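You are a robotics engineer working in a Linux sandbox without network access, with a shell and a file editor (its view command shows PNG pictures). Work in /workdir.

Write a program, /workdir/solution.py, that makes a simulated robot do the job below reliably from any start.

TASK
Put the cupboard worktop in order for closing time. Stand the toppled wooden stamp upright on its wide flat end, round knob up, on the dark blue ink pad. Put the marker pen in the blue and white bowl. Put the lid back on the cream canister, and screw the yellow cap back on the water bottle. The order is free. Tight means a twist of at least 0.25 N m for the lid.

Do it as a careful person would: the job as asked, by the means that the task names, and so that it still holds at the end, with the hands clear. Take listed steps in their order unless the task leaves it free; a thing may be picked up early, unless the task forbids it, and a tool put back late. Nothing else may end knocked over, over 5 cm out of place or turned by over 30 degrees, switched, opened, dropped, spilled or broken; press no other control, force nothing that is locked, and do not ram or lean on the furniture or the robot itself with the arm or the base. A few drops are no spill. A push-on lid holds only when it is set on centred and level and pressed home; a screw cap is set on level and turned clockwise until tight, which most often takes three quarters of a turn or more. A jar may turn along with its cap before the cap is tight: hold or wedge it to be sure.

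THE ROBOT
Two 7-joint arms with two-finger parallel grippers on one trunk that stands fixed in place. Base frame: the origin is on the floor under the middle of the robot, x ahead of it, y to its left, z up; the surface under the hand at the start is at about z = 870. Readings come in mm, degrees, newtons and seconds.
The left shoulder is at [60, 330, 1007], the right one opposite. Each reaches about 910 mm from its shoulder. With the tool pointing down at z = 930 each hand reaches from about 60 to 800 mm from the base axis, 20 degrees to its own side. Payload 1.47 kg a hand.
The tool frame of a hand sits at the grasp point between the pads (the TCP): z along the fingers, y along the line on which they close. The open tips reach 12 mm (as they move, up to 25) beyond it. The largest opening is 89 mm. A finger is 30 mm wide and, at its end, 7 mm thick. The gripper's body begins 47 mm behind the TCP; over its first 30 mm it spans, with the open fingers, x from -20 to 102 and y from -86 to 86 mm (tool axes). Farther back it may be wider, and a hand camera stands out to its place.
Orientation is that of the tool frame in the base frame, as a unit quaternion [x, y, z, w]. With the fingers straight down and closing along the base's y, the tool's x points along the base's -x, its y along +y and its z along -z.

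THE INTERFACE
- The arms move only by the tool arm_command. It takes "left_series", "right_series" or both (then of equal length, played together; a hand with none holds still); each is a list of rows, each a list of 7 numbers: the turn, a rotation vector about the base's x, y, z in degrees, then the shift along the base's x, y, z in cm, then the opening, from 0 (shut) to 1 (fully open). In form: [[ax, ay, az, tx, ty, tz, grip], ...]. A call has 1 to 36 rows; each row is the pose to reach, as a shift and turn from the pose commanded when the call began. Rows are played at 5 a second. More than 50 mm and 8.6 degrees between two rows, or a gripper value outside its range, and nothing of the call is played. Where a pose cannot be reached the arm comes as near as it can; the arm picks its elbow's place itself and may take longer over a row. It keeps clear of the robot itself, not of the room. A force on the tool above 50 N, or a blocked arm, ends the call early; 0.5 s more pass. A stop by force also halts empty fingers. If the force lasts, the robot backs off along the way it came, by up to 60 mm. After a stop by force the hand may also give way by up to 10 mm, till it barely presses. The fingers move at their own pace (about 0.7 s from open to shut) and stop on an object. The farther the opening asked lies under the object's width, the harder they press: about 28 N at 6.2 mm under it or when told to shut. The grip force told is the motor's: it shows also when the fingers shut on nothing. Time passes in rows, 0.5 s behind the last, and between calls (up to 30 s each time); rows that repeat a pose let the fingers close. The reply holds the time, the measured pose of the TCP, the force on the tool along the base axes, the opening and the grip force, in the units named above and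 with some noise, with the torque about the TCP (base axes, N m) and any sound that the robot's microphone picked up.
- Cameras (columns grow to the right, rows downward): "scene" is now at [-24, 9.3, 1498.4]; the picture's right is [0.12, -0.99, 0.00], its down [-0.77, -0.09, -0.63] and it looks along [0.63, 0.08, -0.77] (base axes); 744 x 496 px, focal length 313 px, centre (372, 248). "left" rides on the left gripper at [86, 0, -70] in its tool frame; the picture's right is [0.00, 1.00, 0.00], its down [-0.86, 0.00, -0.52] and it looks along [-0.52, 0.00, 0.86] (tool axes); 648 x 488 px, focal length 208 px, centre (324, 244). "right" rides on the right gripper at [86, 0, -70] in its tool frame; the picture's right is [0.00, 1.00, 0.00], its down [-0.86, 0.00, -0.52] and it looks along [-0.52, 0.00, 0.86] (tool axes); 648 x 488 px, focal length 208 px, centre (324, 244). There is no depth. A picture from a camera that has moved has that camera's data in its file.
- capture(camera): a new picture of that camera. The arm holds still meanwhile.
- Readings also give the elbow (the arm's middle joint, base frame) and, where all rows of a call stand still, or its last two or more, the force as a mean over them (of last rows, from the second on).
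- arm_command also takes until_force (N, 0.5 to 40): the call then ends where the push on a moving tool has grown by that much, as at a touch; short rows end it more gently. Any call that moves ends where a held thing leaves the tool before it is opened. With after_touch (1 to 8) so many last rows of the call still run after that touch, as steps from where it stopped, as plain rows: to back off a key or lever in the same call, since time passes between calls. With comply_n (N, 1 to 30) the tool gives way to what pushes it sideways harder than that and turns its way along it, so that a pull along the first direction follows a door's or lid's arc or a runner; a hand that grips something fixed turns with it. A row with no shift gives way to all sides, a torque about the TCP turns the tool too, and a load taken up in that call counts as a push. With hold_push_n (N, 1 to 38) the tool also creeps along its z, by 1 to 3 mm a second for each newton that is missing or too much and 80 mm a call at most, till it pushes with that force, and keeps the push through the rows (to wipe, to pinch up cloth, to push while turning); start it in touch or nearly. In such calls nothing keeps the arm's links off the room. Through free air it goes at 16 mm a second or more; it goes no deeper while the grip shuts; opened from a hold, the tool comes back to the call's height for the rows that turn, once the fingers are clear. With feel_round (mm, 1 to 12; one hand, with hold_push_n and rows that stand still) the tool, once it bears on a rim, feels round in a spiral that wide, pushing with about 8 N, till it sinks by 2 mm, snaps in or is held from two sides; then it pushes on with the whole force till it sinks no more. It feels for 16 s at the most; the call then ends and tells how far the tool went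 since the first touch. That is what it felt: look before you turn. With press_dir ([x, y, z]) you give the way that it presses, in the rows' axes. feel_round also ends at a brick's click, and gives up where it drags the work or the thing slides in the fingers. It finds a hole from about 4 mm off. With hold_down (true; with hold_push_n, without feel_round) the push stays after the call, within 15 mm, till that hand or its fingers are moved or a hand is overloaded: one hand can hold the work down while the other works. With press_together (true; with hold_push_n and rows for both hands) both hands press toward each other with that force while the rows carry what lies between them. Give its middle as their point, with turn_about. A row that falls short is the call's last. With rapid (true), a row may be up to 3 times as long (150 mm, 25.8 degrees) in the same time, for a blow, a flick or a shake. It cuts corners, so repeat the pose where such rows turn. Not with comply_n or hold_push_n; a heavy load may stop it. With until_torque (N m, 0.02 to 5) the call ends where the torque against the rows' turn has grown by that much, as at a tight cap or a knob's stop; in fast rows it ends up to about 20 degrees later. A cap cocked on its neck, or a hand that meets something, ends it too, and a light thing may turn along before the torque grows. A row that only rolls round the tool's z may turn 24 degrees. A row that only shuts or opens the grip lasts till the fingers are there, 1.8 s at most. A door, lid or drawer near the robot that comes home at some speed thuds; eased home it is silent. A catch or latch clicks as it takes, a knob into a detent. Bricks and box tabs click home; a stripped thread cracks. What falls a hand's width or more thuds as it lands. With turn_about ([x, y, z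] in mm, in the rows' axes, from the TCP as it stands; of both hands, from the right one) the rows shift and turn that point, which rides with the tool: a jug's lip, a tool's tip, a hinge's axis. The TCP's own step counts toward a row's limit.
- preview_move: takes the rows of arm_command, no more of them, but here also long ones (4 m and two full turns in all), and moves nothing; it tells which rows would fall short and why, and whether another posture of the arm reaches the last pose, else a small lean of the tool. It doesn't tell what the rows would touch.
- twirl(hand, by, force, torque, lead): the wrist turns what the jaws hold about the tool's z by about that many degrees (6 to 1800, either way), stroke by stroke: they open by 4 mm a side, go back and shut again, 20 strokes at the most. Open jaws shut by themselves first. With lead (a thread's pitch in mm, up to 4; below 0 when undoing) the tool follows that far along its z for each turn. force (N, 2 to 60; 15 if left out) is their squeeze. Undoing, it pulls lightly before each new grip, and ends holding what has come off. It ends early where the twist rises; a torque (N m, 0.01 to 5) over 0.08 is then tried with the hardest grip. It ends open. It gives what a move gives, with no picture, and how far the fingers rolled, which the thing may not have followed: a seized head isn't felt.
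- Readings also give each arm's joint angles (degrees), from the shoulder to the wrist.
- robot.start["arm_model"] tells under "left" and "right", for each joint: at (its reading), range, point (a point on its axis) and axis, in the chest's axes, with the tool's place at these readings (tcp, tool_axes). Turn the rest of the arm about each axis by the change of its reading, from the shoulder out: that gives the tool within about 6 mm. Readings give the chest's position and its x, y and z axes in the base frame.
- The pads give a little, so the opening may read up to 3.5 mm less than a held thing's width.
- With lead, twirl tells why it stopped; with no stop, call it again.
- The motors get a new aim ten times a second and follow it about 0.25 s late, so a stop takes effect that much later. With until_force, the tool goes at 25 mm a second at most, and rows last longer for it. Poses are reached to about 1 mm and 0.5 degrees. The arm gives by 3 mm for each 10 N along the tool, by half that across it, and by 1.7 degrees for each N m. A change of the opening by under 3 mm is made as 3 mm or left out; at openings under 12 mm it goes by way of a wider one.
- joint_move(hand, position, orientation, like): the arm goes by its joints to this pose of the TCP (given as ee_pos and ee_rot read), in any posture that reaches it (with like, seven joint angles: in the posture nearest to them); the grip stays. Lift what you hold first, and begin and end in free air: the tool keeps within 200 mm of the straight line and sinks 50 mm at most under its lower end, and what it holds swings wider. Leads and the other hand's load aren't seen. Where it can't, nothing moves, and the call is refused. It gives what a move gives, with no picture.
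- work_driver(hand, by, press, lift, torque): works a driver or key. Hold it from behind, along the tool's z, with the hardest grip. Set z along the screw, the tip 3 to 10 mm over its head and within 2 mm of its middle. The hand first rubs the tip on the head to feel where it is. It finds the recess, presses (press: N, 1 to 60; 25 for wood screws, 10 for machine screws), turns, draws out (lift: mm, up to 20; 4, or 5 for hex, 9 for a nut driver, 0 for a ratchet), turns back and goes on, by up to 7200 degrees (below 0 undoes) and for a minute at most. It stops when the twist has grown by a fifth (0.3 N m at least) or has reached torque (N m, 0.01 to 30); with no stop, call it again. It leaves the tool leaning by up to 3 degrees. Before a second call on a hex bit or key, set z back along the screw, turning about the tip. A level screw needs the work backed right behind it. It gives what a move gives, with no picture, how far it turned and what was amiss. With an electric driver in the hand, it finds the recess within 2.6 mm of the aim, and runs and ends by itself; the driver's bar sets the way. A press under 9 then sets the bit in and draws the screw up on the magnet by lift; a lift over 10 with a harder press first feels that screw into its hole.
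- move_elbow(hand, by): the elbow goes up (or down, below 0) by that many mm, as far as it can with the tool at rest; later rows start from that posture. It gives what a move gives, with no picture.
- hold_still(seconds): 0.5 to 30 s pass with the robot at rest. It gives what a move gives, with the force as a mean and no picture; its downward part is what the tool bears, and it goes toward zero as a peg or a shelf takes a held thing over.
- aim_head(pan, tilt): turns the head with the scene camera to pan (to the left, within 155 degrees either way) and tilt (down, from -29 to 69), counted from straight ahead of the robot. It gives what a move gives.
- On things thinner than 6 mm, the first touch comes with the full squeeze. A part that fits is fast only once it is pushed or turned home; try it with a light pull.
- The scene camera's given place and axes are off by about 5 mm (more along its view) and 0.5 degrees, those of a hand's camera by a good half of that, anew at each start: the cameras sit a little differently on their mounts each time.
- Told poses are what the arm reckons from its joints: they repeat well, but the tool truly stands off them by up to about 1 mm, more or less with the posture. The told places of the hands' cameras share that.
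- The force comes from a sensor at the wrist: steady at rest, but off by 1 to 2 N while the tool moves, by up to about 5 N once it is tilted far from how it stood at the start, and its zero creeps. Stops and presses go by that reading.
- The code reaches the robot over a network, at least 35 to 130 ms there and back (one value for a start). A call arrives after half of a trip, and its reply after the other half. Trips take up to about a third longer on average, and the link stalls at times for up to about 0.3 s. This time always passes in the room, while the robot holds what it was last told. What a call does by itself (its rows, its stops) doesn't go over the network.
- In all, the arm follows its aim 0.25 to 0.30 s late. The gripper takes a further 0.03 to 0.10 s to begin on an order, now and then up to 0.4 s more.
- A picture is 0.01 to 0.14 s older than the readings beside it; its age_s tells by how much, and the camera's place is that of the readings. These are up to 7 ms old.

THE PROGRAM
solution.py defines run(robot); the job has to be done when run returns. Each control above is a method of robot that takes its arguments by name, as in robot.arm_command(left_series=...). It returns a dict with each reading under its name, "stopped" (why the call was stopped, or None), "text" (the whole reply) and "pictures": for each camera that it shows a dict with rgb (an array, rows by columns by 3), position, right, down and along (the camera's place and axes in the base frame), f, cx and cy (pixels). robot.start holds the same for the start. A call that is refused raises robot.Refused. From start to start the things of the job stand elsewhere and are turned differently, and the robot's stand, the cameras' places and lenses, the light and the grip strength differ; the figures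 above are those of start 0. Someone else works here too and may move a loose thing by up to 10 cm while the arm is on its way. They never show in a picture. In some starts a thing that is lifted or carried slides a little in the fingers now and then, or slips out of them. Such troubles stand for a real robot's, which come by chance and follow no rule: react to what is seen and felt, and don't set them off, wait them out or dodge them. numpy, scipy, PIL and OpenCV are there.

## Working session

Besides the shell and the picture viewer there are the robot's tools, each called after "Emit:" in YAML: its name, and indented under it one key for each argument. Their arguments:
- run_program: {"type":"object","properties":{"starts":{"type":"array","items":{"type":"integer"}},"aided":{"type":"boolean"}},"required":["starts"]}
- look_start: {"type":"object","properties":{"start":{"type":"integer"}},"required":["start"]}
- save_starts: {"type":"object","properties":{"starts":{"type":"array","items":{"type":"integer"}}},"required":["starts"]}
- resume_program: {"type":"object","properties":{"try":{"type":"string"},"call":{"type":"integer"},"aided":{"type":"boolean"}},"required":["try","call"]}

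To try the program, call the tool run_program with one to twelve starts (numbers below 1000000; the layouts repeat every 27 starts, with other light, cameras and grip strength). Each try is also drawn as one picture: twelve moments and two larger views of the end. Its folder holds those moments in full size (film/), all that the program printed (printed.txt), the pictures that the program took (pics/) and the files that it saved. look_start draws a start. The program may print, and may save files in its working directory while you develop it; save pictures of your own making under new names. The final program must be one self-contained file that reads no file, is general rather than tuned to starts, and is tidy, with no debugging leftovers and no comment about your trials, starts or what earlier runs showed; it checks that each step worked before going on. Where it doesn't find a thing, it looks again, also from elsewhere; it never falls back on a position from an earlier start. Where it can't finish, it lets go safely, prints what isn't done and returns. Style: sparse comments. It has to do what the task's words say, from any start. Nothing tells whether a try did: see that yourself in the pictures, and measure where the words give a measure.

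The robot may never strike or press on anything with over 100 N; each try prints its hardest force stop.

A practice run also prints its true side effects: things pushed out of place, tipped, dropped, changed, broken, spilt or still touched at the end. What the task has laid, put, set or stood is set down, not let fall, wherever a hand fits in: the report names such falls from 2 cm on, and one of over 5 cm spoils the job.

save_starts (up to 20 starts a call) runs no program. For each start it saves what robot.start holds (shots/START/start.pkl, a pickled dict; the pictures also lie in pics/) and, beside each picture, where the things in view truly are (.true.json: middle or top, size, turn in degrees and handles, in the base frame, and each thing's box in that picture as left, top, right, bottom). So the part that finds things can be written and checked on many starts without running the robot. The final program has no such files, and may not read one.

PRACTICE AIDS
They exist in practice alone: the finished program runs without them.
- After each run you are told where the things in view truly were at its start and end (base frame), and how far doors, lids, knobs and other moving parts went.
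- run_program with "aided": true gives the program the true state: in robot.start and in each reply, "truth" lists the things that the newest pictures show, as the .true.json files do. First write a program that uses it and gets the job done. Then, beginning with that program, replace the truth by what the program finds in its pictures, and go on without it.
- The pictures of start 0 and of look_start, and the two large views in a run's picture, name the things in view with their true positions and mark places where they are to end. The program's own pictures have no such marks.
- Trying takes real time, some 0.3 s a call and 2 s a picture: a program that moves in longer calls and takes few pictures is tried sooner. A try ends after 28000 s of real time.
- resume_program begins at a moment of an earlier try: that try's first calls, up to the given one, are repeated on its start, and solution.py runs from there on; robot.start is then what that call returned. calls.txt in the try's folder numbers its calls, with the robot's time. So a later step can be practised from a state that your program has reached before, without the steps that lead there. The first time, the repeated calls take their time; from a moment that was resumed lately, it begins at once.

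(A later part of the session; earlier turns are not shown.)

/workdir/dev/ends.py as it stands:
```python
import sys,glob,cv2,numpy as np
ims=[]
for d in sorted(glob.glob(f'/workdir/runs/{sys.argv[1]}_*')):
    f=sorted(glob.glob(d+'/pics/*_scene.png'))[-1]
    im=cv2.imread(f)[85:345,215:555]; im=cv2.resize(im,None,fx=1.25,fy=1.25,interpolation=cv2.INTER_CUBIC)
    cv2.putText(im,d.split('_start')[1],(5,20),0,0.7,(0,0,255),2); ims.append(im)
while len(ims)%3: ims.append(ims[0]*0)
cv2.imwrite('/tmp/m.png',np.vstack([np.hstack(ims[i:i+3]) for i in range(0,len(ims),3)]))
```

Emit:
run_program:
  starts: [436,437,438,439,440,441,442,443,444,445,446,447]

```text
start 436: the program ran to its end; ended at 476 s after 236 calls; force stops 0; side effects: none; picture: runs/058_start436/film.png
truly, at the start (base frame, mm): rubber stamp middle [369.0, 265.0, 886.0], turned 100.0 degrees; ink pad middle [299.0, 173.0, 876.0], turned 81.0 degrees; water bottle middle [496.0, 124.0, 976.0], turned -143.0 degrees; canister middle [409.0, -346.0, 937.0], turned -143.0 degrees; marker pen middle [403.0, -97.0, 879.0], turned 174.0 degrees; cereal bowl middle [737.0, -90.0, 904.0], turned -79.0 degrees; lid middle [392.0, -50.0, 876.0], turned 90.0 degrees; lid middle [612.0, -250.0, 892.0], turned 90.0 degrees
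truly, at the end (base frame, mm): rubber stamp middle [299.0, 173.0, 922.0], turned 30.0 degrees; ink pad middle [299.0, 173.0, 876.0], turned 81.0 degrees; water bottle middle [495.0, 125.0, 976.0], turned -143.0 degrees; canister middle [410.0, -346.0, 937.0], turned -142.0 degrees; marker pen middle [747.0, -70.0, 918.0], turned -119.0 degrees; cereal bowl middle [737.0, -90.0, 904.0], turned -79.0 degrees; lid middle [410.0, -346.0, 1013.0], turned 73.0 degrees; lid middle [495.0, 125.0, 1080.0], turned -163.0 degrees; roll of bin bags middle [494.0, 280.0, 896.0], turned 90.0 degrees; microfibre cloth middle [449.0, 571.0, 873.0], its own corners [[623.0, 410.0, 873.0], [608.0, 734.0, 873.0], [285.0, 725.0, 874.0], [300.0, 402.0, 873.0]], 100% lying open; spray bottle trigger middle [712.0, 157.0, 1095.0], turned to -0.0 degrees (shut 0.0, open 20.0)
truly, parts that move: spray bottle trigger turns from 0 (shut) to 20 (open) degrees: -0 at the start, -0 to -0 on the way, -0 at the end; right store cupboard door turns from 0 (shut) to 108 (open) degrees: 0 at the start, 0 to 0 on the way, 0 at the end
Trouble: the pen slipped out of the fingers.
Trouble: the stamp slipped out of the fingers.

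start 437: the program ran to its end; ended at 365 s after 162 calls; force stops 0; side effects: none; picture: runs/058_start437/film.png
truly, at the start (base frame, mm): rubber stamp middle [369.0, 315.0, 886.0], turned 100.0 degrees; ink pad middle [359.0, 210.0, 876.0], turned 96.0 degrees; water bottle middle [520.0, 66.0, 976.0], turned -118.0 degrees; canister middle [427.0, -253.0, 937.0], turned 131.0 degrees; marker pen middle [274.0, -32.0, 879.0], turned -73.0 degrees; cereal bowl middle [696.0, 52.0, 904.0], turned 121.0 degrees; spray bottle trigger middle [670.0, 271.0, 1095.0], turned to -0.0 degrees (shut 0.0, open 20.0); lid middle [350.0, 64.0, 876.0], turned 90.0 degrees; lid middle [570.0, -136.0, 892.0], turned 90.0 degrees; roll of bin bags middle [494.0, 330.0, 896.0], turned 90.0 degrees; sev crumb middle [343.0, 370.0, 872.0], turned 149.0 degrees; sev crumb middle [319.0, 368.0, 872.0], turned 180.0 degrees; spray bottle middle [670.0, 235.0, 1005.0], turned -90.0 degrees
truly, at the end (base frame, mm): rubber stamp middle [359.0, 213.0, 922.0], turned 6.0 degrees; ink pad middle [359.0, 210.0, 876.0], turned 96.0 degrees; water bottle middle [521.0, 66.0, 976.0], turned -127.0 degrees; canister middle [428.0, -251.0, 937.0], turned 131.0 degrees; marker pen middle [704.0, 62.0, 924.0], turned -135.0 degrees; cereal bowl middle [696.0, 52.0, 904.0], turned 121.0 degrees; lid middle [428.0, -252.0, 1014.0], turned 75.0 degrees; spray bottle trigger middle [670.0, 271.0, 1095.0], turned to -0.0 degrees (shut 0.0, open 20.0); roll of bin bags middle [494.0, 330.0, 896.0], turned 90.0 degrees; lid middle [521.0, 66.0, 1080.0], turned -179.0 degrees; spray bottle middle [670.0, 235.0, 1005.0], turned -90.0 degrees; microfibre cloth middle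 [449.0, 621.0, 873.0], its own corners [[623.0, 461.0, 873.0], [608.0, 784.0, 873.0], [285.0, 775.0, 874.0], [300.0, 452.0, 873.0]], 100% lying open
truly, parts that move: spray bottle trigger turns from 0 (shut) to 20 (open) degrees: -0 at the start, -0 to -0 on the way, -0 at the end; right store cupboard door turns from 0 (shut) to 108 (open) degrees: 0 at the start, 0 to 0 on the way, 0 at the end

start 438: the program ran to its end; ended at 338 s after 161 calls; force stops 0; side effects: none; picture: runs/058_start438/film.png
truly, at the start (base frame, mm): rubber stamp middle [369.0, 265.0, 886.0], turned 100.0 degrees; ink pad middle [449.0, 82.0, 876.0], turned 11.0 degrees; water bottle middle [546.0, -30.0, 976.0], turned 37.0 degrees; canister middle [302.0, -160.0, 937.0], turned 86.0 degrees; marker pen middle [366.0, 4.0, 879.0], turned -9.0 degrees; cereal bowl middle [702.0, -63.0, 904.0], turned -8.0 degrees; roll of bin bags middle [494.0, 280.0, 896.0], turned 90.0 degrees; lid middle [420.0, -50.0, 876.0], turned 90.0 degrees; sev crumb middle [343.0, 320.0, 872.0], turned 149.0 degrees; sev crumb middle [319.0, 318.0, 872.0], turned 180.0 degrees; spray bottle trigger middle [740.0, 157.0, 1095.0], turned to -0.0 degrees (shut 0.0, open 20.0); spray bottle middle [740.0, 121.0, 1005.0], turned -90.0 degrees
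truly, at the end (base frame, mm): rubber stamp middle [450.0, 82.0, 922.0], turned -159.0 degrees; ink pad middle [449.0, 82.0, 876.0], turned 11.0 degrees; water bottle middle [546.0, -29.0, 976.0], turned 37.0 degrees; canister middle [303.0, -159.0, 937.0], turned 87.0 degrees; marker pen middle [711.0, -82.0, 919.0], turned -60.0 degrees; cereal bowl middle [702.0, -63.0, 904.0], turned -8.0 degrees; lid middle [303.0, -159.0, 1013.0], turned 102.0 degrees; roll of bin bags middle [494.0, 280.0, 896.0], turned 90.0 degrees; microfibre cloth middle [449.0, 571.0, 873.0], its own corners [[623.0, 411.0, 873.0], [608.0, 734.0, 873.0], [285.0, 725.0, 874.0], [300.0, 402.0, 873.0]], 100% lying open; spray bottle trigger middle [740.0, 157.0, 1095.0], turned to -0.0 degrees (shut 0.0, open 20.0)
truly, parts that move: spray bottle trigger turns from 0 (shut) to 20 (open) degrees: -0 at the start, -0 to -0 on the way, -0 at the end; right store cupboard door turns from 0 (shut) to 108 (open) degrees: 0 at the start, 0 to 0 on the way, 0 at the end

start 439: the program ran to its end; ended at 361 s after 166 calls; force stops 0; side effects: none; picture: runs/058_start439/film.png
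truly, at the start (base frame, mm): rubber stamp middle [369.0, 265.0, 886.0], turned 100.0 degrees; ink pad middle [425.0, 48.0, 876.0], turned 73.0 degrees; water bottle middle [609.0, 110.0, 976.0], turned -5.0 degrees; canister middle [419.0, -227.0, 937.0], turned -152.0 degrees; marker pen middle [491.0, -102.0, 879.0], turned 2.0 degrees; cereal bowl middle [698.0, -49.0, 904.0], turned -105.0 degrees; roll of bin bags middle [494.0, 280.0, 896.0], turned 90.0 degrees; sev crumb middle [344.0, 320.0, 872.0], turned 149.0 degrees; lid middle [445.0, -50.0, 876.0], turned 90.0 degrees; spray bottle trigger middle [765.0, 157.0, 1095.0], turned to -0.0 degrees (shut 0.0, open 20.0)
truly, at the end (base frame, mm): rubber stamp middle [427.0, 49.0, 922.0], turned -27.0 degrees; ink pad middle [425.0, 48.0, 876.0], turned 73.0 degrees; water bottle middle [608.0, 110.0, 976.0], turned -6.0 degrees; canister middle [422.0, -225.0, 937.0], turned -151.0 degrees; marker pen middle [718.0, -61.0, 920.0], turned -30.0 degrees; cereal bowl middle [698.0, -49.0, 904.0], turned -105.0 degrees; lid middle [422.0, -225.0, 1013.0], turned 103.0 degrees; roll of bin bags middle [494.0, 280.0, 896.0], turned 90.0 degrees; lid middle [608.0, 110.0, 1080.0], turned -116.0 degrees; microfibre cloth middle [449.0, 571.0, 873.0], its own corners [[623.0, 410.0, 873.0], [608.0, 734.0, 873.0], [285.0, 725.0, 874.0], [300.0, 402.0, 873.0]], 100% lying open
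truly, parts that move: spray bottle trigger turns from 0 (shut) to 20 (open) degrees: -0 at the start, -0 to -0 on the way, -0 at the end; right store cupboard door turns from 0 (shut) to 108 (open) degrees: 0 at the start, 0 to 0 on the way, 0 at the end

start 440: the program ran to its end; ended at 441 s after 214 calls; force stops 0; side effects: none; picture: runs/058_start440/film.png
truly, at the start (base frame, mm): rubber stamp middle [423.0, 264.0, 886.0], turned 105.0 degrees; ink pad middle [396.0, 200.0, 876.0], turned 6.0 degrees; water bottle middle [387.0, 53.0, 976.0], turned -58.0 degrees; canister middle [426.0, -306.0, 937.0], turned -148.0 degrees; marker pen middle [447.0, -113.0, 879.0], turned -90.0 degrees; cereal bowl middle [644.0, -27.0, 904.0], turned -91.0 degrees; lid middle [354.0, -50.0, 876.0], turned 90.0 degrees; lid middle [574.0, -250.0, 892.0], turned 90.0 degrees; spray bottle trigger middle [674.0, 157.0, 1095.0], turned to -0.0 degrees (shut 0.0, open 20.0)
truly, at the end (base frame, mm): rubber stamp middle [396.0, 199.0, 922.0], turned -174.0 degrees; ink pad middle [396.0, 200.0, 876.0], turned 6.0 degrees; water bottle middle [387.0, 53.0, 976.0], turned -58.0 degrees; canister middle [426.0, -306.0, 937.0], turned -148.0 degrees; marker pen middle [649.0, -4.0, 919.0], turned -107.0 degrees; cereal bowl middle [644.0, -27.0, 904.0], turned -91.0 degrees; lid middle [426.0, -306.0, 1013.0], turned 90.0 degrees; spray bottle trigger middle [674.0, 157.0, 1095.0], turned to -0.0 degrees (shut 0.0, open 20.0); lid middle [387.0, 53.0, 1080.0], turned -35.0 degrees; roll of bin bags middle [544.0, 280.0, 896.0], turned 90.0 degrees; microfibre cloth middle [499.0, 571.0, 873.0], its own corners [[673.0, 411.0, 873.0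], [658.0, 734.0, 873.0], [335.0, 725.0, 874.0], [350.0, 402.0, 873.0]], 100% lying open
truly, parts that move: spray bottle trigger turns from 0 (shut) to 20 (open) degrees: -0 at the start, -0 to -0 on the way, -0 at the end; right store cupboard door turns from 0 (shut) to 108 (open) degrees: 0 at the start, 0 to 0 on the way, 0 at the end
Trouble: the fingers did not get round the pen.
Trouble: the stamp slipped out of the fingers.

start 441: the program ran to its end; ended at 328 s after 159 calls; force stops 0; side effects: none; picture: runs/058_start441/film.png
truly, at the start (base frame, mm): rubber stamp middle [464.0, 308.0, 886.0], turned 28.0 degrees; ink pad middle [400.0, 198.0, 876.0], turned 45.0 degrees; water bottle middle [547.0, 75.0, 976.0], turned 55.0 degrees; canister middle [358.0, -178.0, 937.0], turned -165.0 degrees; marker pen middle [361.0, -94.0, 879.0], turned -1.0 degrees; cereal bowl middle [803.0, -69.0, 904.0], turned -18.0 degrees; lid middle [400.0, 0.0, 876.0], turned 90.0 degrees
truly, at the end (base frame, mm): rubber stamp middle [398.0, 197.0, 922.0], turned -175.0 degrees; ink pad middle [400.0, 198.0, 876.0], turned 45.0 degrees; water bottle middle [547.0, 76.0, 976.0], turned 55.0 degrees; canister middle [358.0, -178.0, 937.0], turned -165.0 degrees; marker pen middle [800.0, -70.0, 929.0], turned -150.0 degrees; cereal bowl middle [804.0, -68.0, 904.0], turned -18.0 degrees; lid middle [359.0, -177.0, 1014.0], turned 89.0 degrees; spray bottle trigger middle [720.0, 207.0, 1095.0], turned to -0.0 degrees (shut 0.0, open 20.0); lid middle [547.0, 75.0, 1080.0], turned -175.0 degrees; roll of bin bags middle [544.0, 280.0, 896.0], turned 90.0 degrees; microfibre cloth middle [499.0, 571.0, 873.0], its own corners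 [[673.0, 411.0, 873.0], [658.0, 734.0, 873.0], [335.0, 725.0, 874.0], [350.0, 402.0, 873.0]], 100% lying open
truly, parts that move: spray bottle trigger turns from 0 (shut) to 20 (open) degrees: -0 at the start, -0 to -0 on the way, -0 at the end; right store cupboard door turns from 0 (shut) to 108 (open) degrees: 0 at the start, 0 to 0 on the way, 0 at the end

start 442: the program ran to its end; ended at 434 s after 191 calls; force stops 0; side effects: none; picture: runs/058_start442/film.png
truly, at the start (base frame, mm): rubber stamp middle [319.0, 215.0, 886.0], turned 100.0 degrees; ink pad middle [303.0, -7.0, 876.0], turned -93.0 degrees; water bottle middle [498.0, 7.0, 976.0], turned -40.0 degrees; canister middle [333.0, -329.0, 937.0], turned -159.0 degrees; marker pen middle [452.0, -98.0, 879.0], turned 34.0 degrees; cereal bowl middle [672.0, -125.0, 904.0], turned 83.0 degrees; spray bottle trigger middle [670.0, 107.0, 1095.0], turned to -0.0 degrees (shut 0.0, open 20.0); spray bottle middle [670.0, 71.0, 1005.0], turned -90.0 degrees; roll of bin bags middle [444.0, 230.0, 896.0], turned 90.0 degrees; lid middle [350.0, -100.0, 876.0], turned 90.0 degrees
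truly, at the end (base frame, mm): rubber stamp middle [304.0, -7.0, 922.0], turned 47.0 degrees; ink pad middle [303.0, -7.0, 876.0], turned -93.0 degrees; water bottle middle [498.0, 7.0, 976.0], turned -38.0 degrees; canister middle [334.0, -329.0, 937.0], turned -159.0 degrees; marker pen middle [686.0, -106.0, 920.0], turned 60.0 degrees; cereal bowl middle [672.0, -125.0, 904.0], turned 83.0 degrees; lid middle [334.0, -329.0, 1013.0], turned 90.0 degrees; microfibre cloth middle [399.0, 521.0, 873.0], its own corners [[573.0, 361.0, 873.0], [558.0, 684.0, 873.0], [235.0, 675.0, 874.0], [250.0, 352.0, 873.0]], 100% lying open; roll of bin bags middle [444.0, 230.0, 896.0], turned 90.0 degrees; spray bottle trigger middle [670.0, 107.0, 1095.0], turned to -0.0 degrees (shut 0.0, open 20.0)
truly, parts that move: spray bottle trigger turns from 0 (shut) to 20 (open) degrees: -0 at the start, -0 to -0 on the way, -0 at the end; right store cupboard door turns from 0 (shut) to 108 (open) degrees: 0 at the start, 0 to 0 on the way, 0 at the end
Trouble: the stamp slipped out of the fingers.

start 443: the program ran to its end; ended at 380 s after 184 calls; force stops 0; side effects: none; picture: runs/058_start443/film.png
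truly, at the start (base frame, mm): rubber stamp middle [397.0, 257.0, 886.0], turned 142.0 degrees; ink pad middle [395.0, 185.0, 876.0], turned -159.0 degrees; water bottle middle [511.0, -27.0, 976.0], turned 25.0 degrees; canister middle [477.0, -393.0, 937.0], turned -82.0 degrees; marker pen middle [350.0, -159.0, 879.0], turned -65.0 degrees; cereal bowl middle [735.0, -190.0, 904.0], turned -87.0 degrees; lid middle [350.0, -17.0, 876.0], turned 90.0 degrees; spray bottle trigger middle [670.0, 190.0, 1095.0], turned to -0.0 degrees (shut 0.0, open 20.0); roll of bin bags middle [494.0, 230.0, 896.0], turned 90.0 degrees
truly, at the end (base frame, mm): rubber stamp middle [394.0, 186.0, 922.0], turned -159.0 degrees; ink pad middle [395.0, 185.0, 876.0], turned -159.0 degrees; water bottle middle [511.0, -27.0, 976.0], turned 25.0 degrees; canister middle [478.0, -393.0, 937.0], turned -82.0 degrees; marker pen middle [748.0, -172.0, 919.0], turned 59.0 degrees; cereal bowl middle [735.0, -190.0, 904.0], turned -87.0 degrees; lid middle [478.0, -394.0, 1012.0], turned 75.0 degrees; spray bottle trigger middle [670.0, 190.0, 1095.0], turned to -0.0 degrees (shut 0.0, open 20.0); microfibre cloth middle [449.0, 521.0, 873.0], its own corners [[623.0, 361.0, 873.0], [608.0, 684.0, 873.0], [285.0, 675.0, 874.0], [300.0, 352.0, 873.0]], 100% lying open; roll of bin bags middle [492.0, 230.0, 896.0], turned 89.0 degrees; lid middle [511.0, -27.0, 1080.0], turned -175.0 degrees
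truly, parts that move: spray bottle trigger turns from 0 (shut) to 20 (open) degrees: -0 at the start, -0 to -0 on the way, -0 at the end; right store cupboard door turns from 0 (shut) to 108 (open) degrees: 0 at the start, 0 to 0 on the way, 0 at the end
Trouble: the stamp slipped out of the fingers.

start 444: the program ran to its end; ended at 343 s after 158 calls; force stops 0; side effects: none; picture: runs/058_start444/film.png
truly, at the start (base frame, mm): rubber stamp middle [419.0, 315.0, 886.0], turned 100.0 degrees; ink pad middle [511.0, 150.0, 876.0], turned -167.0 degrees; water bottle middle [635.0, 263.0, 976.0], turned -113.0 degrees; canister middle [382.0, -114.0, 937.0], turned 111.0 degrees; marker pen middle [405.0, -7.0, 879.0], turned -168.0 degrees; cereal bowl middle [752.0, 64.0, 904.0], turned 69.0 degrees; lid middle [400.0, 77.0, 876.0], turned 90.0 degrees; lid middle [620.0, -123.0, 892.0], turned 90.0 degrees; sev crumb middle [370.0, 367.0, 872.0], turned 180.0 degrees; sev crumb middle [394.0, 370.0, 872.0], turned 149.0 degrees
truly, at the end (base frame, mm): rubber stamp middle [510.0, 152.0, 922.0], turned 33.0 degrees; ink pad middle [511.0, 150.0, 876.0], turned -167.0 degrees; water bottle middle [635.0, 263.0, 976.0], turned -113.0 degrees; canister middle [383.0, -113.0, 937.0], turned 111.0 degrees; marker pen middle [755.0, 55.0, 925.0], turned 91.0 degrees; cereal bowl middle [752.0, 64.0, 904.0], turned 69.0 degrees; lid middle [635.0, 263.0, 1080.0], turned -134.0 degrees; spray bottle trigger middle [720.0, 284.0, 1095.0], turned to -0.0 degrees (shut 0.0, open 20.0); lid middle [383.0, -113.0, 1013.0], turned 105.0 degrees; roll of bin bags middle [544.0, 330.0, 896.0], turned 90.0 degrees
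truly, parts that move: spray bottle trigger turns from 0 (shut) to 20 (open) degrees: -0 at the start, -0 to -0 on the way, -0 at the end; right store cupboard door turns from 0 (shut) to 108 (open) degrees: 0 at the start, 0 to 0 on the way, 0 at the end

start 445: the program ran to its end; ended at 363 s after 168 calls; force stops 0; side effects: none; picture: runs/058_start445/film.png
truly, at the start (base frame, mm): rubber stamp middle [419.0, 215.0, 886.0], turned 100.0 degrees; ink pad middle [410.0, 81.0, 876.0], turned 91.0 degrees; water bottle middle [578.0, -11.0, 976.0], turned -115.0 degrees; canister middle [447.0, -387.0, 937.0], turned 88.0 degrees; marker pen middle [452.0, -168.0, 879.0], turned 93.0 degrees; cereal bowl middle [726.0, -62.0, 904.0], turned 9.0 degrees; lid middle [400.0, -14.0, 876.0], turned 90.0 degrees; roll of bin bags middle [544.0, 230.0, 896.0], turned 90.0 degrees; spray bottle trigger middle [720.0, 192.0, 1095.0], turned to -0.0 degrees (shut 0.0, open 20.0)
truly, at the end (base frame, mm): rubber stamp middle [411.0, 81.0, 922.0], turned 1.0 degrees; ink pad middle [410.0, 81.0, 876.0], turned 91.0 degrees; water bottle middle [578.0, -12.0, 976.0], turned -113.0 degrees; canister middle [448.0, -387.0, 937.0], turned 88.0 degrees; marker pen middle [734.0, -43.0, 920.0], turned -120.0 degrees; cereal bowl middle [726.0, -62.0, 904.0], turned 9.0 degrees; lid middle [448.0, -387.0, 1014.0], turned 75.0 degrees; spray bottle trigger middle [720.0, 192.0, 1095.0], turned to -0.0 degrees (shut 0.0, open 20.0); microfibre cloth middle [499.0, 521.0, 873.0], its own corners [[673.0, 361.0, 873.0], [658.0, 684.0, 873.0], [335.0, 675.0, 874.0], [350.0, 352.0, 873.0]], 100% lying open; roll of bin bags middle [544.0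, 230.0, 896.0], turned 90.0 degrees
truly, parts that move: spray bottle trigger turns from 0 (shut) to 20 (open) degrees: -0 at the start, -0 to -0 on the way, -0 at the end; right store cupboard door turns from 0 (shut) to 108 (open) degrees: 0 at the start, 0 to 0 on the way, 0 at the end

start 446: the program ran to its end; ended at 410 s after 186 calls; force stops 0; side effects: none; picture: runs/058_start446/film.png
truly, at the start (base frame, mm): rubber stamp middle [369.0, 265.0, 886.0], turned 100.0 degrees; ink pad middle [362.0, 188.0, 876.0], turned -77.0 degrees; water bottle middle [443.0, 31.0, 976.0], turned -56.0 degrees; canister middle [299.0, -108.0, 937.0], turned 164.0 degrees; marker pen middle [538.0, 15.0, 879.0], turned -111.0 degrees; cereal bowl middle [697.0, 17.0, 904.0], turned -168.0 degrees; spray bottle trigger middle [670.0, 249.0, 1095.0], turned to -0.0 degrees (shut 0.0, open 20.0); roll of bin bags middle [494.0, 280.0, 896.0], turned 90.0 degrees; lid middle [350.0, 43.0, 876.0], turned 90.0 degrees
truly, at the end (base frame, mm): rubber stamp middle [362.0, 189.0, 922.0], turned -59.0 degrees; ink pad middle [362.0, 188.0, 876.0], turned -77.0 degrees; water bottle middle [443.0, 31.0, 976.0], turned -55.0 degrees; canister middle [300.0, -107.0, 937.0], turned 164.0 degrees; marker pen middle [704.0, 11.0, 925.0], turned 119.0 degrees; cereal bowl middle [697.0, 17.0, 904.0], turned -168.0 degrees; spray bottle trigger middle [670.0, 249.0, 1095.0], turned to -0.0 degrees (shut 0.0, open 20.0); roll of bin bags middle [501.0, 280.0, 896.0], turned 95.0 degrees; lid middle [300.0, -107.0, 1013.0], turned 105.0 degrees; microfibre cloth middle [449.0, 571.0, 873.0], its own corners [[623.0, 411.0, 873.0], [608.0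, 734.0, 873.0], [285.0, 725.0, 874.0], [300.0, 402.0, 873.0]], 100% lying open; lid middle [443.0, 31.0, 1080.0], turned 100.0 degrees; spray bottle middle [670.0, 213.0, 1005.0], turned -90.0 degrees
truly, parts that move: spray bottle trigger turns from 0 (shut) to 20 (open) degrees: -0 at the start, -0 to -0 on the way, -0 at the end; right store cupboard door turns from 0 (shut) to 108 (open) degrees: 0 at the start, 0 to 0 on the way, 0 at the end
Trouble: the fingers did not get round the stamp.

start 447: the program ran to its end; ended at 356 s after 158 calls; force stops 0; side effects: none; picture: runs/058_start447/film.png
truly, at the start (base frame, mm): rubber stamp middle [369.0, 315.0, 886.0], turned 100.0 degrees; ink pad middle [312.0, -1.0, 876.0], turned 82.0 degrees; water bottle middle [422.0, 143.0, 976.0], turned 80.0 degrees; canister middle [441.0, -248.0, 937.0], turned -49.0 degrees; marker pen middle [299.0, -169.0, 879.0], turned 118.0 degrees; cereal bowl middle [747.0, -10.0, 904.0], turned 122.0 degrees; lid middle [383.0, 0.0, 876.0], turned 90.0 degrees
truly, at the end (base frame, mm): rubber stamp middle [312.0, -1.0, 922.0], turned 84.0 degrees; ink pad middle [312.0, -1.0, 876.0], turned 82.0 degrees; water bottle middle [421.0, 143.0, 976.0], turned 80.0 degrees; canister middle [442.0, -248.0, 937.0], turned -50.0 degrees; marker pen middle [757.0, 12.0, 919.0], turned -119.0 degrees; cereal bowl middle [747.0, -10.0, 904.0], turned 122.0 degrees; lid middle [442.0, -247.0, 1012.0], turned 90.0 degrees; lid middle [421.0, 143.0, 1080.0], turned -70.0 degrees; roll of bin bags middle [494.0, 330.0, 896.0], turned 90.0 degrees; spray bottle trigger middle [703.0, 207.0, 1095.0], turned to -0.0 degrees (shut 0.0, open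 20.0); sev crumb middle [320.0, 393.0, 872.0], turned -114.0 degrees; microfibre cloth middle [449.0, 621.0, 873.0], its own corners [[623.0, 461.0, 873.0], [608.0, 784.0, 873.0], [285.0, 775.0, 874.0], [300.0, 452.0, 873.0]], 100% lying open
truly, parts that move: spray bottle trigger turns from 0 (shut) to 20 (open) degrees: -0 at the start, -0 to -0 on the way, -0 at the end; right store cupboard door turns from 0 (shut) to 108 (open) degrees: 0 at the start, 0 to 0 on the way, 0 at the end
```

```bash
cd /workdir && python3 dev/ends.py 058 && cmp solution.py /tmp/sol_v057.py && echo same && ls runs | tail -14
```

```text
same
057_start434
057_start435
058_start436
058_start437
058_start438
058_start439
058_start440
058_start441
058_start442
058_start443
058_start444
058_start445
058_start446
058_start447
```

View /tmp/m.png

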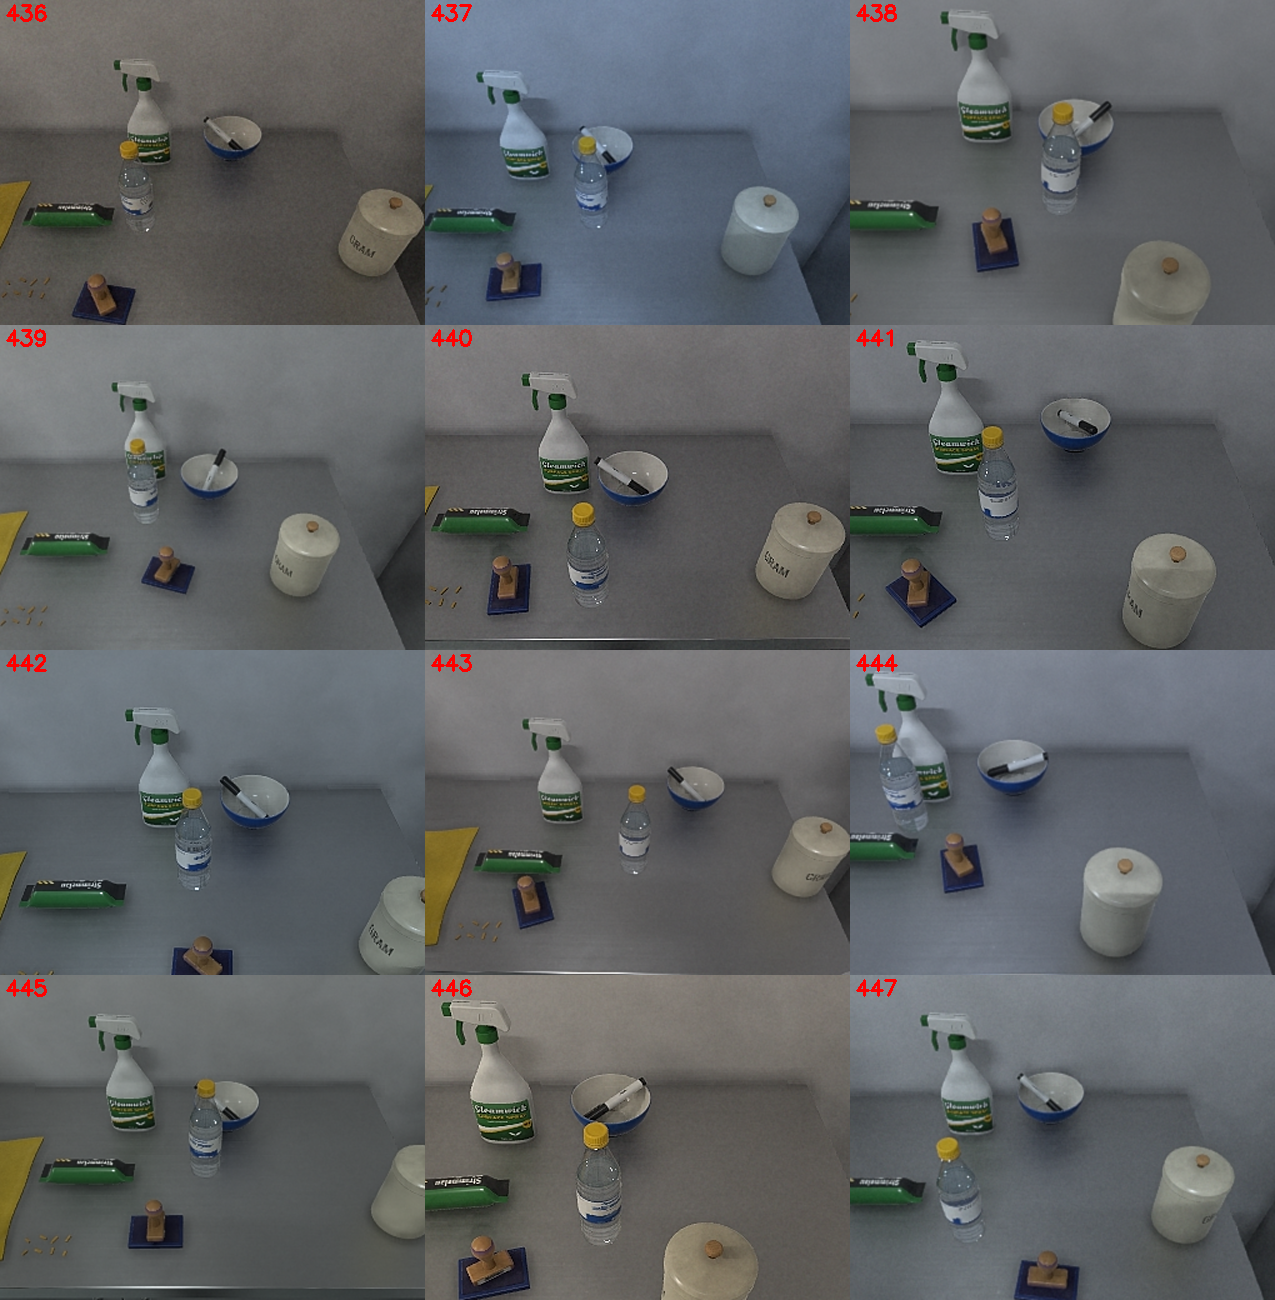

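```bash
cd /workdir && ls runs/058_start445 runs/058_start446 runs/058_start446/film; ls runs/058_start445/pics | tail -3; echo; cat runs/058_start445/printed.txt; echo ----; cat runs/058_start446/printed.txt; echo ----; cat runs/058_start443/printed.txt; cat dev/ends.py
```

```text
runs/058_start445:
calls.txt
film
film.png
pics
printed.txt
solution.py

runs/058_start446:
calls.txt
film
film.png
pics
printed.txt
solution.py

runs/058_start446/film:
00_0s.png
01_17s.png
02_64s.png
03_88s.png
04_107s.png
05_159s.png
06_182s.png
07_228s.png
08_265s.png
09_298s.png
10_369s.png
11_410s.png
191_left.png
192_right.json
192_right.png

----
Trouble: the fingers did not get round the stamp.
----
Trouble: the stamp slipped out of the fingers.
import sys,glob,cv2,numpy as np
ims=[]
for d in sorted(glob.glob(f'/workdir/runs/{sys.argv[1]}_*')):
    f=sorted(glob.glob(d+'/pics/*_scene.png'))[-1]
    im=cv2.imread(f)[85:345,215:555]; im=cv2.resize(im,None,fx=1.25,fy=1.25,interpolation=cv2.INTER_CUBIC)
    cv2.putText(im,d.split('_start')[1],(5,20),0,0.7,(0,0,255),2); ims.append(im)
while len(ims)%3: ims.append(ims[0]*0)
cv2.imwrite('/tmp/m.png',np.vstack([np.hstack(ims[i:i+3]) for i in range(0,len(ims),3)]))
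```

View /workdir/runs/058_start445/film.png

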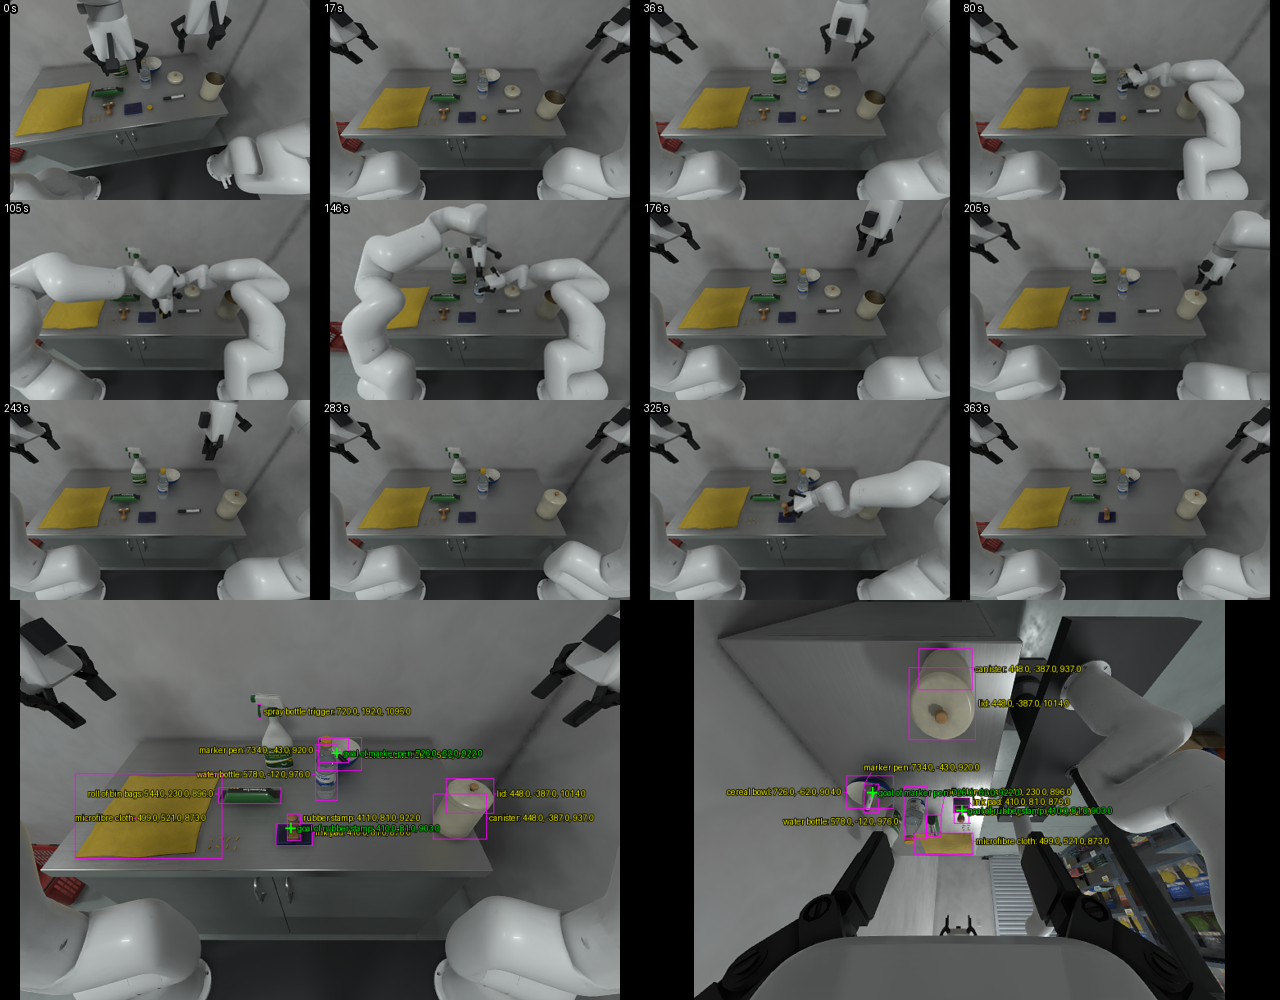

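View /workdir/runs/058_start446/film.png

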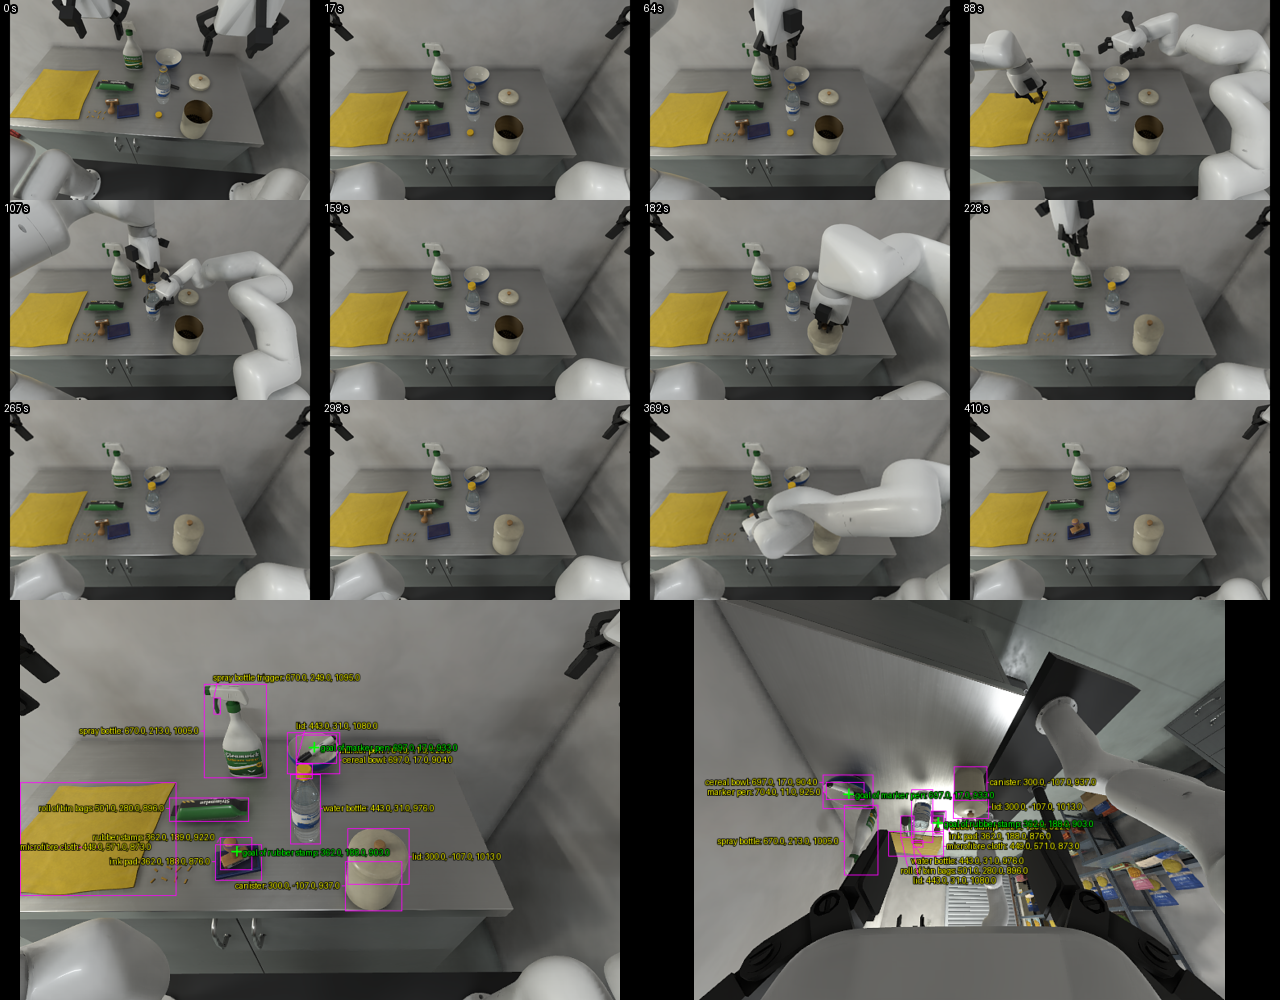

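```bash
cd /workdir && python3 -m py_compile solution.py && wc -l solution.py && grep -nE "open\(|pickle|imwrite|np\.save|np\.load|truth|json|os\.|sys\." solution.py; echo "--- imports"; grep -nE "^(import|from) " solution.py; echo "--- comments"; grep -nE "#" solution.py | head -60; echo "--- prints"; grep -n "print(" solution.py; echo "--- twirl"; grep -n -B3 -A14 "robot.twirl\|\.twirl(" solution.py | head -90; for d in runs/057_* runs/058_*; do cmp -s $d/solution.py solution.py || echo "differs $d"; echo "$d: $(tr '\n' ' ' < $d/printed.txt)"; done
```

```text
1885 solution.py
--- imports
5:from collections import namedtuple
6:from copy import copy
7:from functools import partial
8:from itertools import combinations_with_replacement, product
10:import cv2
11:import numpy as np
12:from scipy.optimize import least_squares
13:from scipy.spatial.transform import Rotation
--- comments
33:# ---------------------------------------------------------------- geometry
114:# ---------------------------------------------------------------- the things
116:# A cue is a set of points that show a colour (or lack it, with sign -1); an outline is a convex
117:# part whose edge is looked for. A rest is a way in which the thing can lie on a flat top.
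253:# ---------------------------------------------------------------- vision
462:    # The last unknown of each thing is by how many pixels blur makes it look fatter.
505:# ---------------------------------------------------------------- the robot's body
635:        # The links pass the elbow and the wrist on one side, which is mirrored between the arms.
651:# ---------------------------------------------------------------- planning
653:# A route is a list of tool poses, of which the first is approached from above. A task offers routes
654:# by (cost, key); its fingers stand at `opening`, or at `width` on the thing, and may come at what `touch`
655:# names. A plan's `lead` lists the poses up to the route; given a `posture`, the third is reached by the joints.
720:    # A leg of about half a turn might be taken either way round.
838:# ---------------------------------------------------------------- routes for the steps
1101:# ---------------------------------------------------------------- moving and looking
1217:        balls[:4, 3] += 50  # The controller keeps this far from the other upper arm.
1221:        # After setbacks the choice is varied, as the same way might fail in the same way.
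1333:        # Other things have the colours of the cap and the lid too, but lack their outlines.
1395:        # Seen at a low angle against the light, the pad keeps little of its blue.
1403:            return  # It shows only edge on, and is set down by touch.
1449:            # The worktop's edges are not known, but what lies between two things on it is on it too.
1459:# ---------------------------------------------------------------- the jobs
1654:            # Pads that reach below the cap would clamp the neck's ring.
1659:        # A cap that is cocked on the thread jams long before it is down.
1838:            # A load stays low unless the other arm needs the room.
--- prints
1706:            print("The cap lies upside down and is turned over first.")
1735:        print("The lid lies upside down and is turned over first.")
1825:            print(f"The {name} is laid out in a clear place first.")
1856:            print(f"Trouble: {trouble}.")
1885:            print(f"Not done: the {name} is not {wanted}.")
--- twirl
1655-            self.spread(hand, 44)
1656-            self.move(hand, self.tool(hand).shifted(EZ * (CAP_GRASP - load.grasp.p[2])), 4)
1657-            load = load._replace(grasp=Pose(at_height(load.grasp.p, CAP_GRASP), load.grasp.R))
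1658:        stopped, rolled = self.twirl(hand, by=900, force=15, torque=0.35, lead=3)
1659-        # A cap that is cocked on the thread jams long before it is down.
1660-        if "torque asked for" in stopped and rolled > 150:
1661-            self.at["cap"] = self.at["bottle"].shifted(EZ * CAP_SEAT)
1662-            self.placed.add("cap")
1663-        else:
1664:            self.twirl(hand, by=-900, force=25, lead=-3)
1665-            self.spread(hand, 0)
1666-            if self.opening(hand) > load.width - 4:
1667-                self.loads[hand] = load
1668-        if hand not in self.loads:
1669-            self.spread(hand, 46)
1670-            self.lift(hand, 35)
1671-        if "cap" not in self.placed:
1672-            raise Trouble("the cap did not screw down tight")
1673-
1674-    def cap_is_upturned(self):
1675-        """Looks from close by whether the cap shows a darker band all round within its rim."""
1676-        way = cheapest(self.plan(hand, taking_cap(self.at)) for hand in HANDS)
1677-        if way is None:
1678-            raise NoWay("there is no room over the cap")
runs/057_start424: 
runs/057_start425: Trouble: the pen slipped out of the fingers. 
runs/057_start426: Trouble: the fingers did not get round the stamp. 
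runs/057_start427: 
runs/057_start428: 
runs/057_start429: Trouble: the pen slipped out of the fingers. 
runs/057_start430: Trouble: the pen slipped out of the fingers. Trouble: the pen slipped out of the fingers. 
runs/057_start431: 
runs/057_start432: 
runs/057_start433: 
runs/057_start434: 
runs/057_start435: 
runs/058_start436: Trouble: the pen slipped out of the fingers. Trouble: the stamp slipped out of the fingers. 
runs/058_start437: 
runs/058_start438: 
runs/058_start439: 
runs/058_start440: Trouble: the fingers did not get round the pen. Trouble: the stamp slipped out of the fingers. 
runs/058_start441: 
runs/058_start442: Trouble: the stamp slipped out of the fingers. 
runs/058_start443: Trouble: the stamp slipped out of the fingers. 
runs/058_start444: 
runs/058_start445: 
runs/058_start446: Trouble: the fingers did not get round the stamp. 
runs/058_start447: 
```

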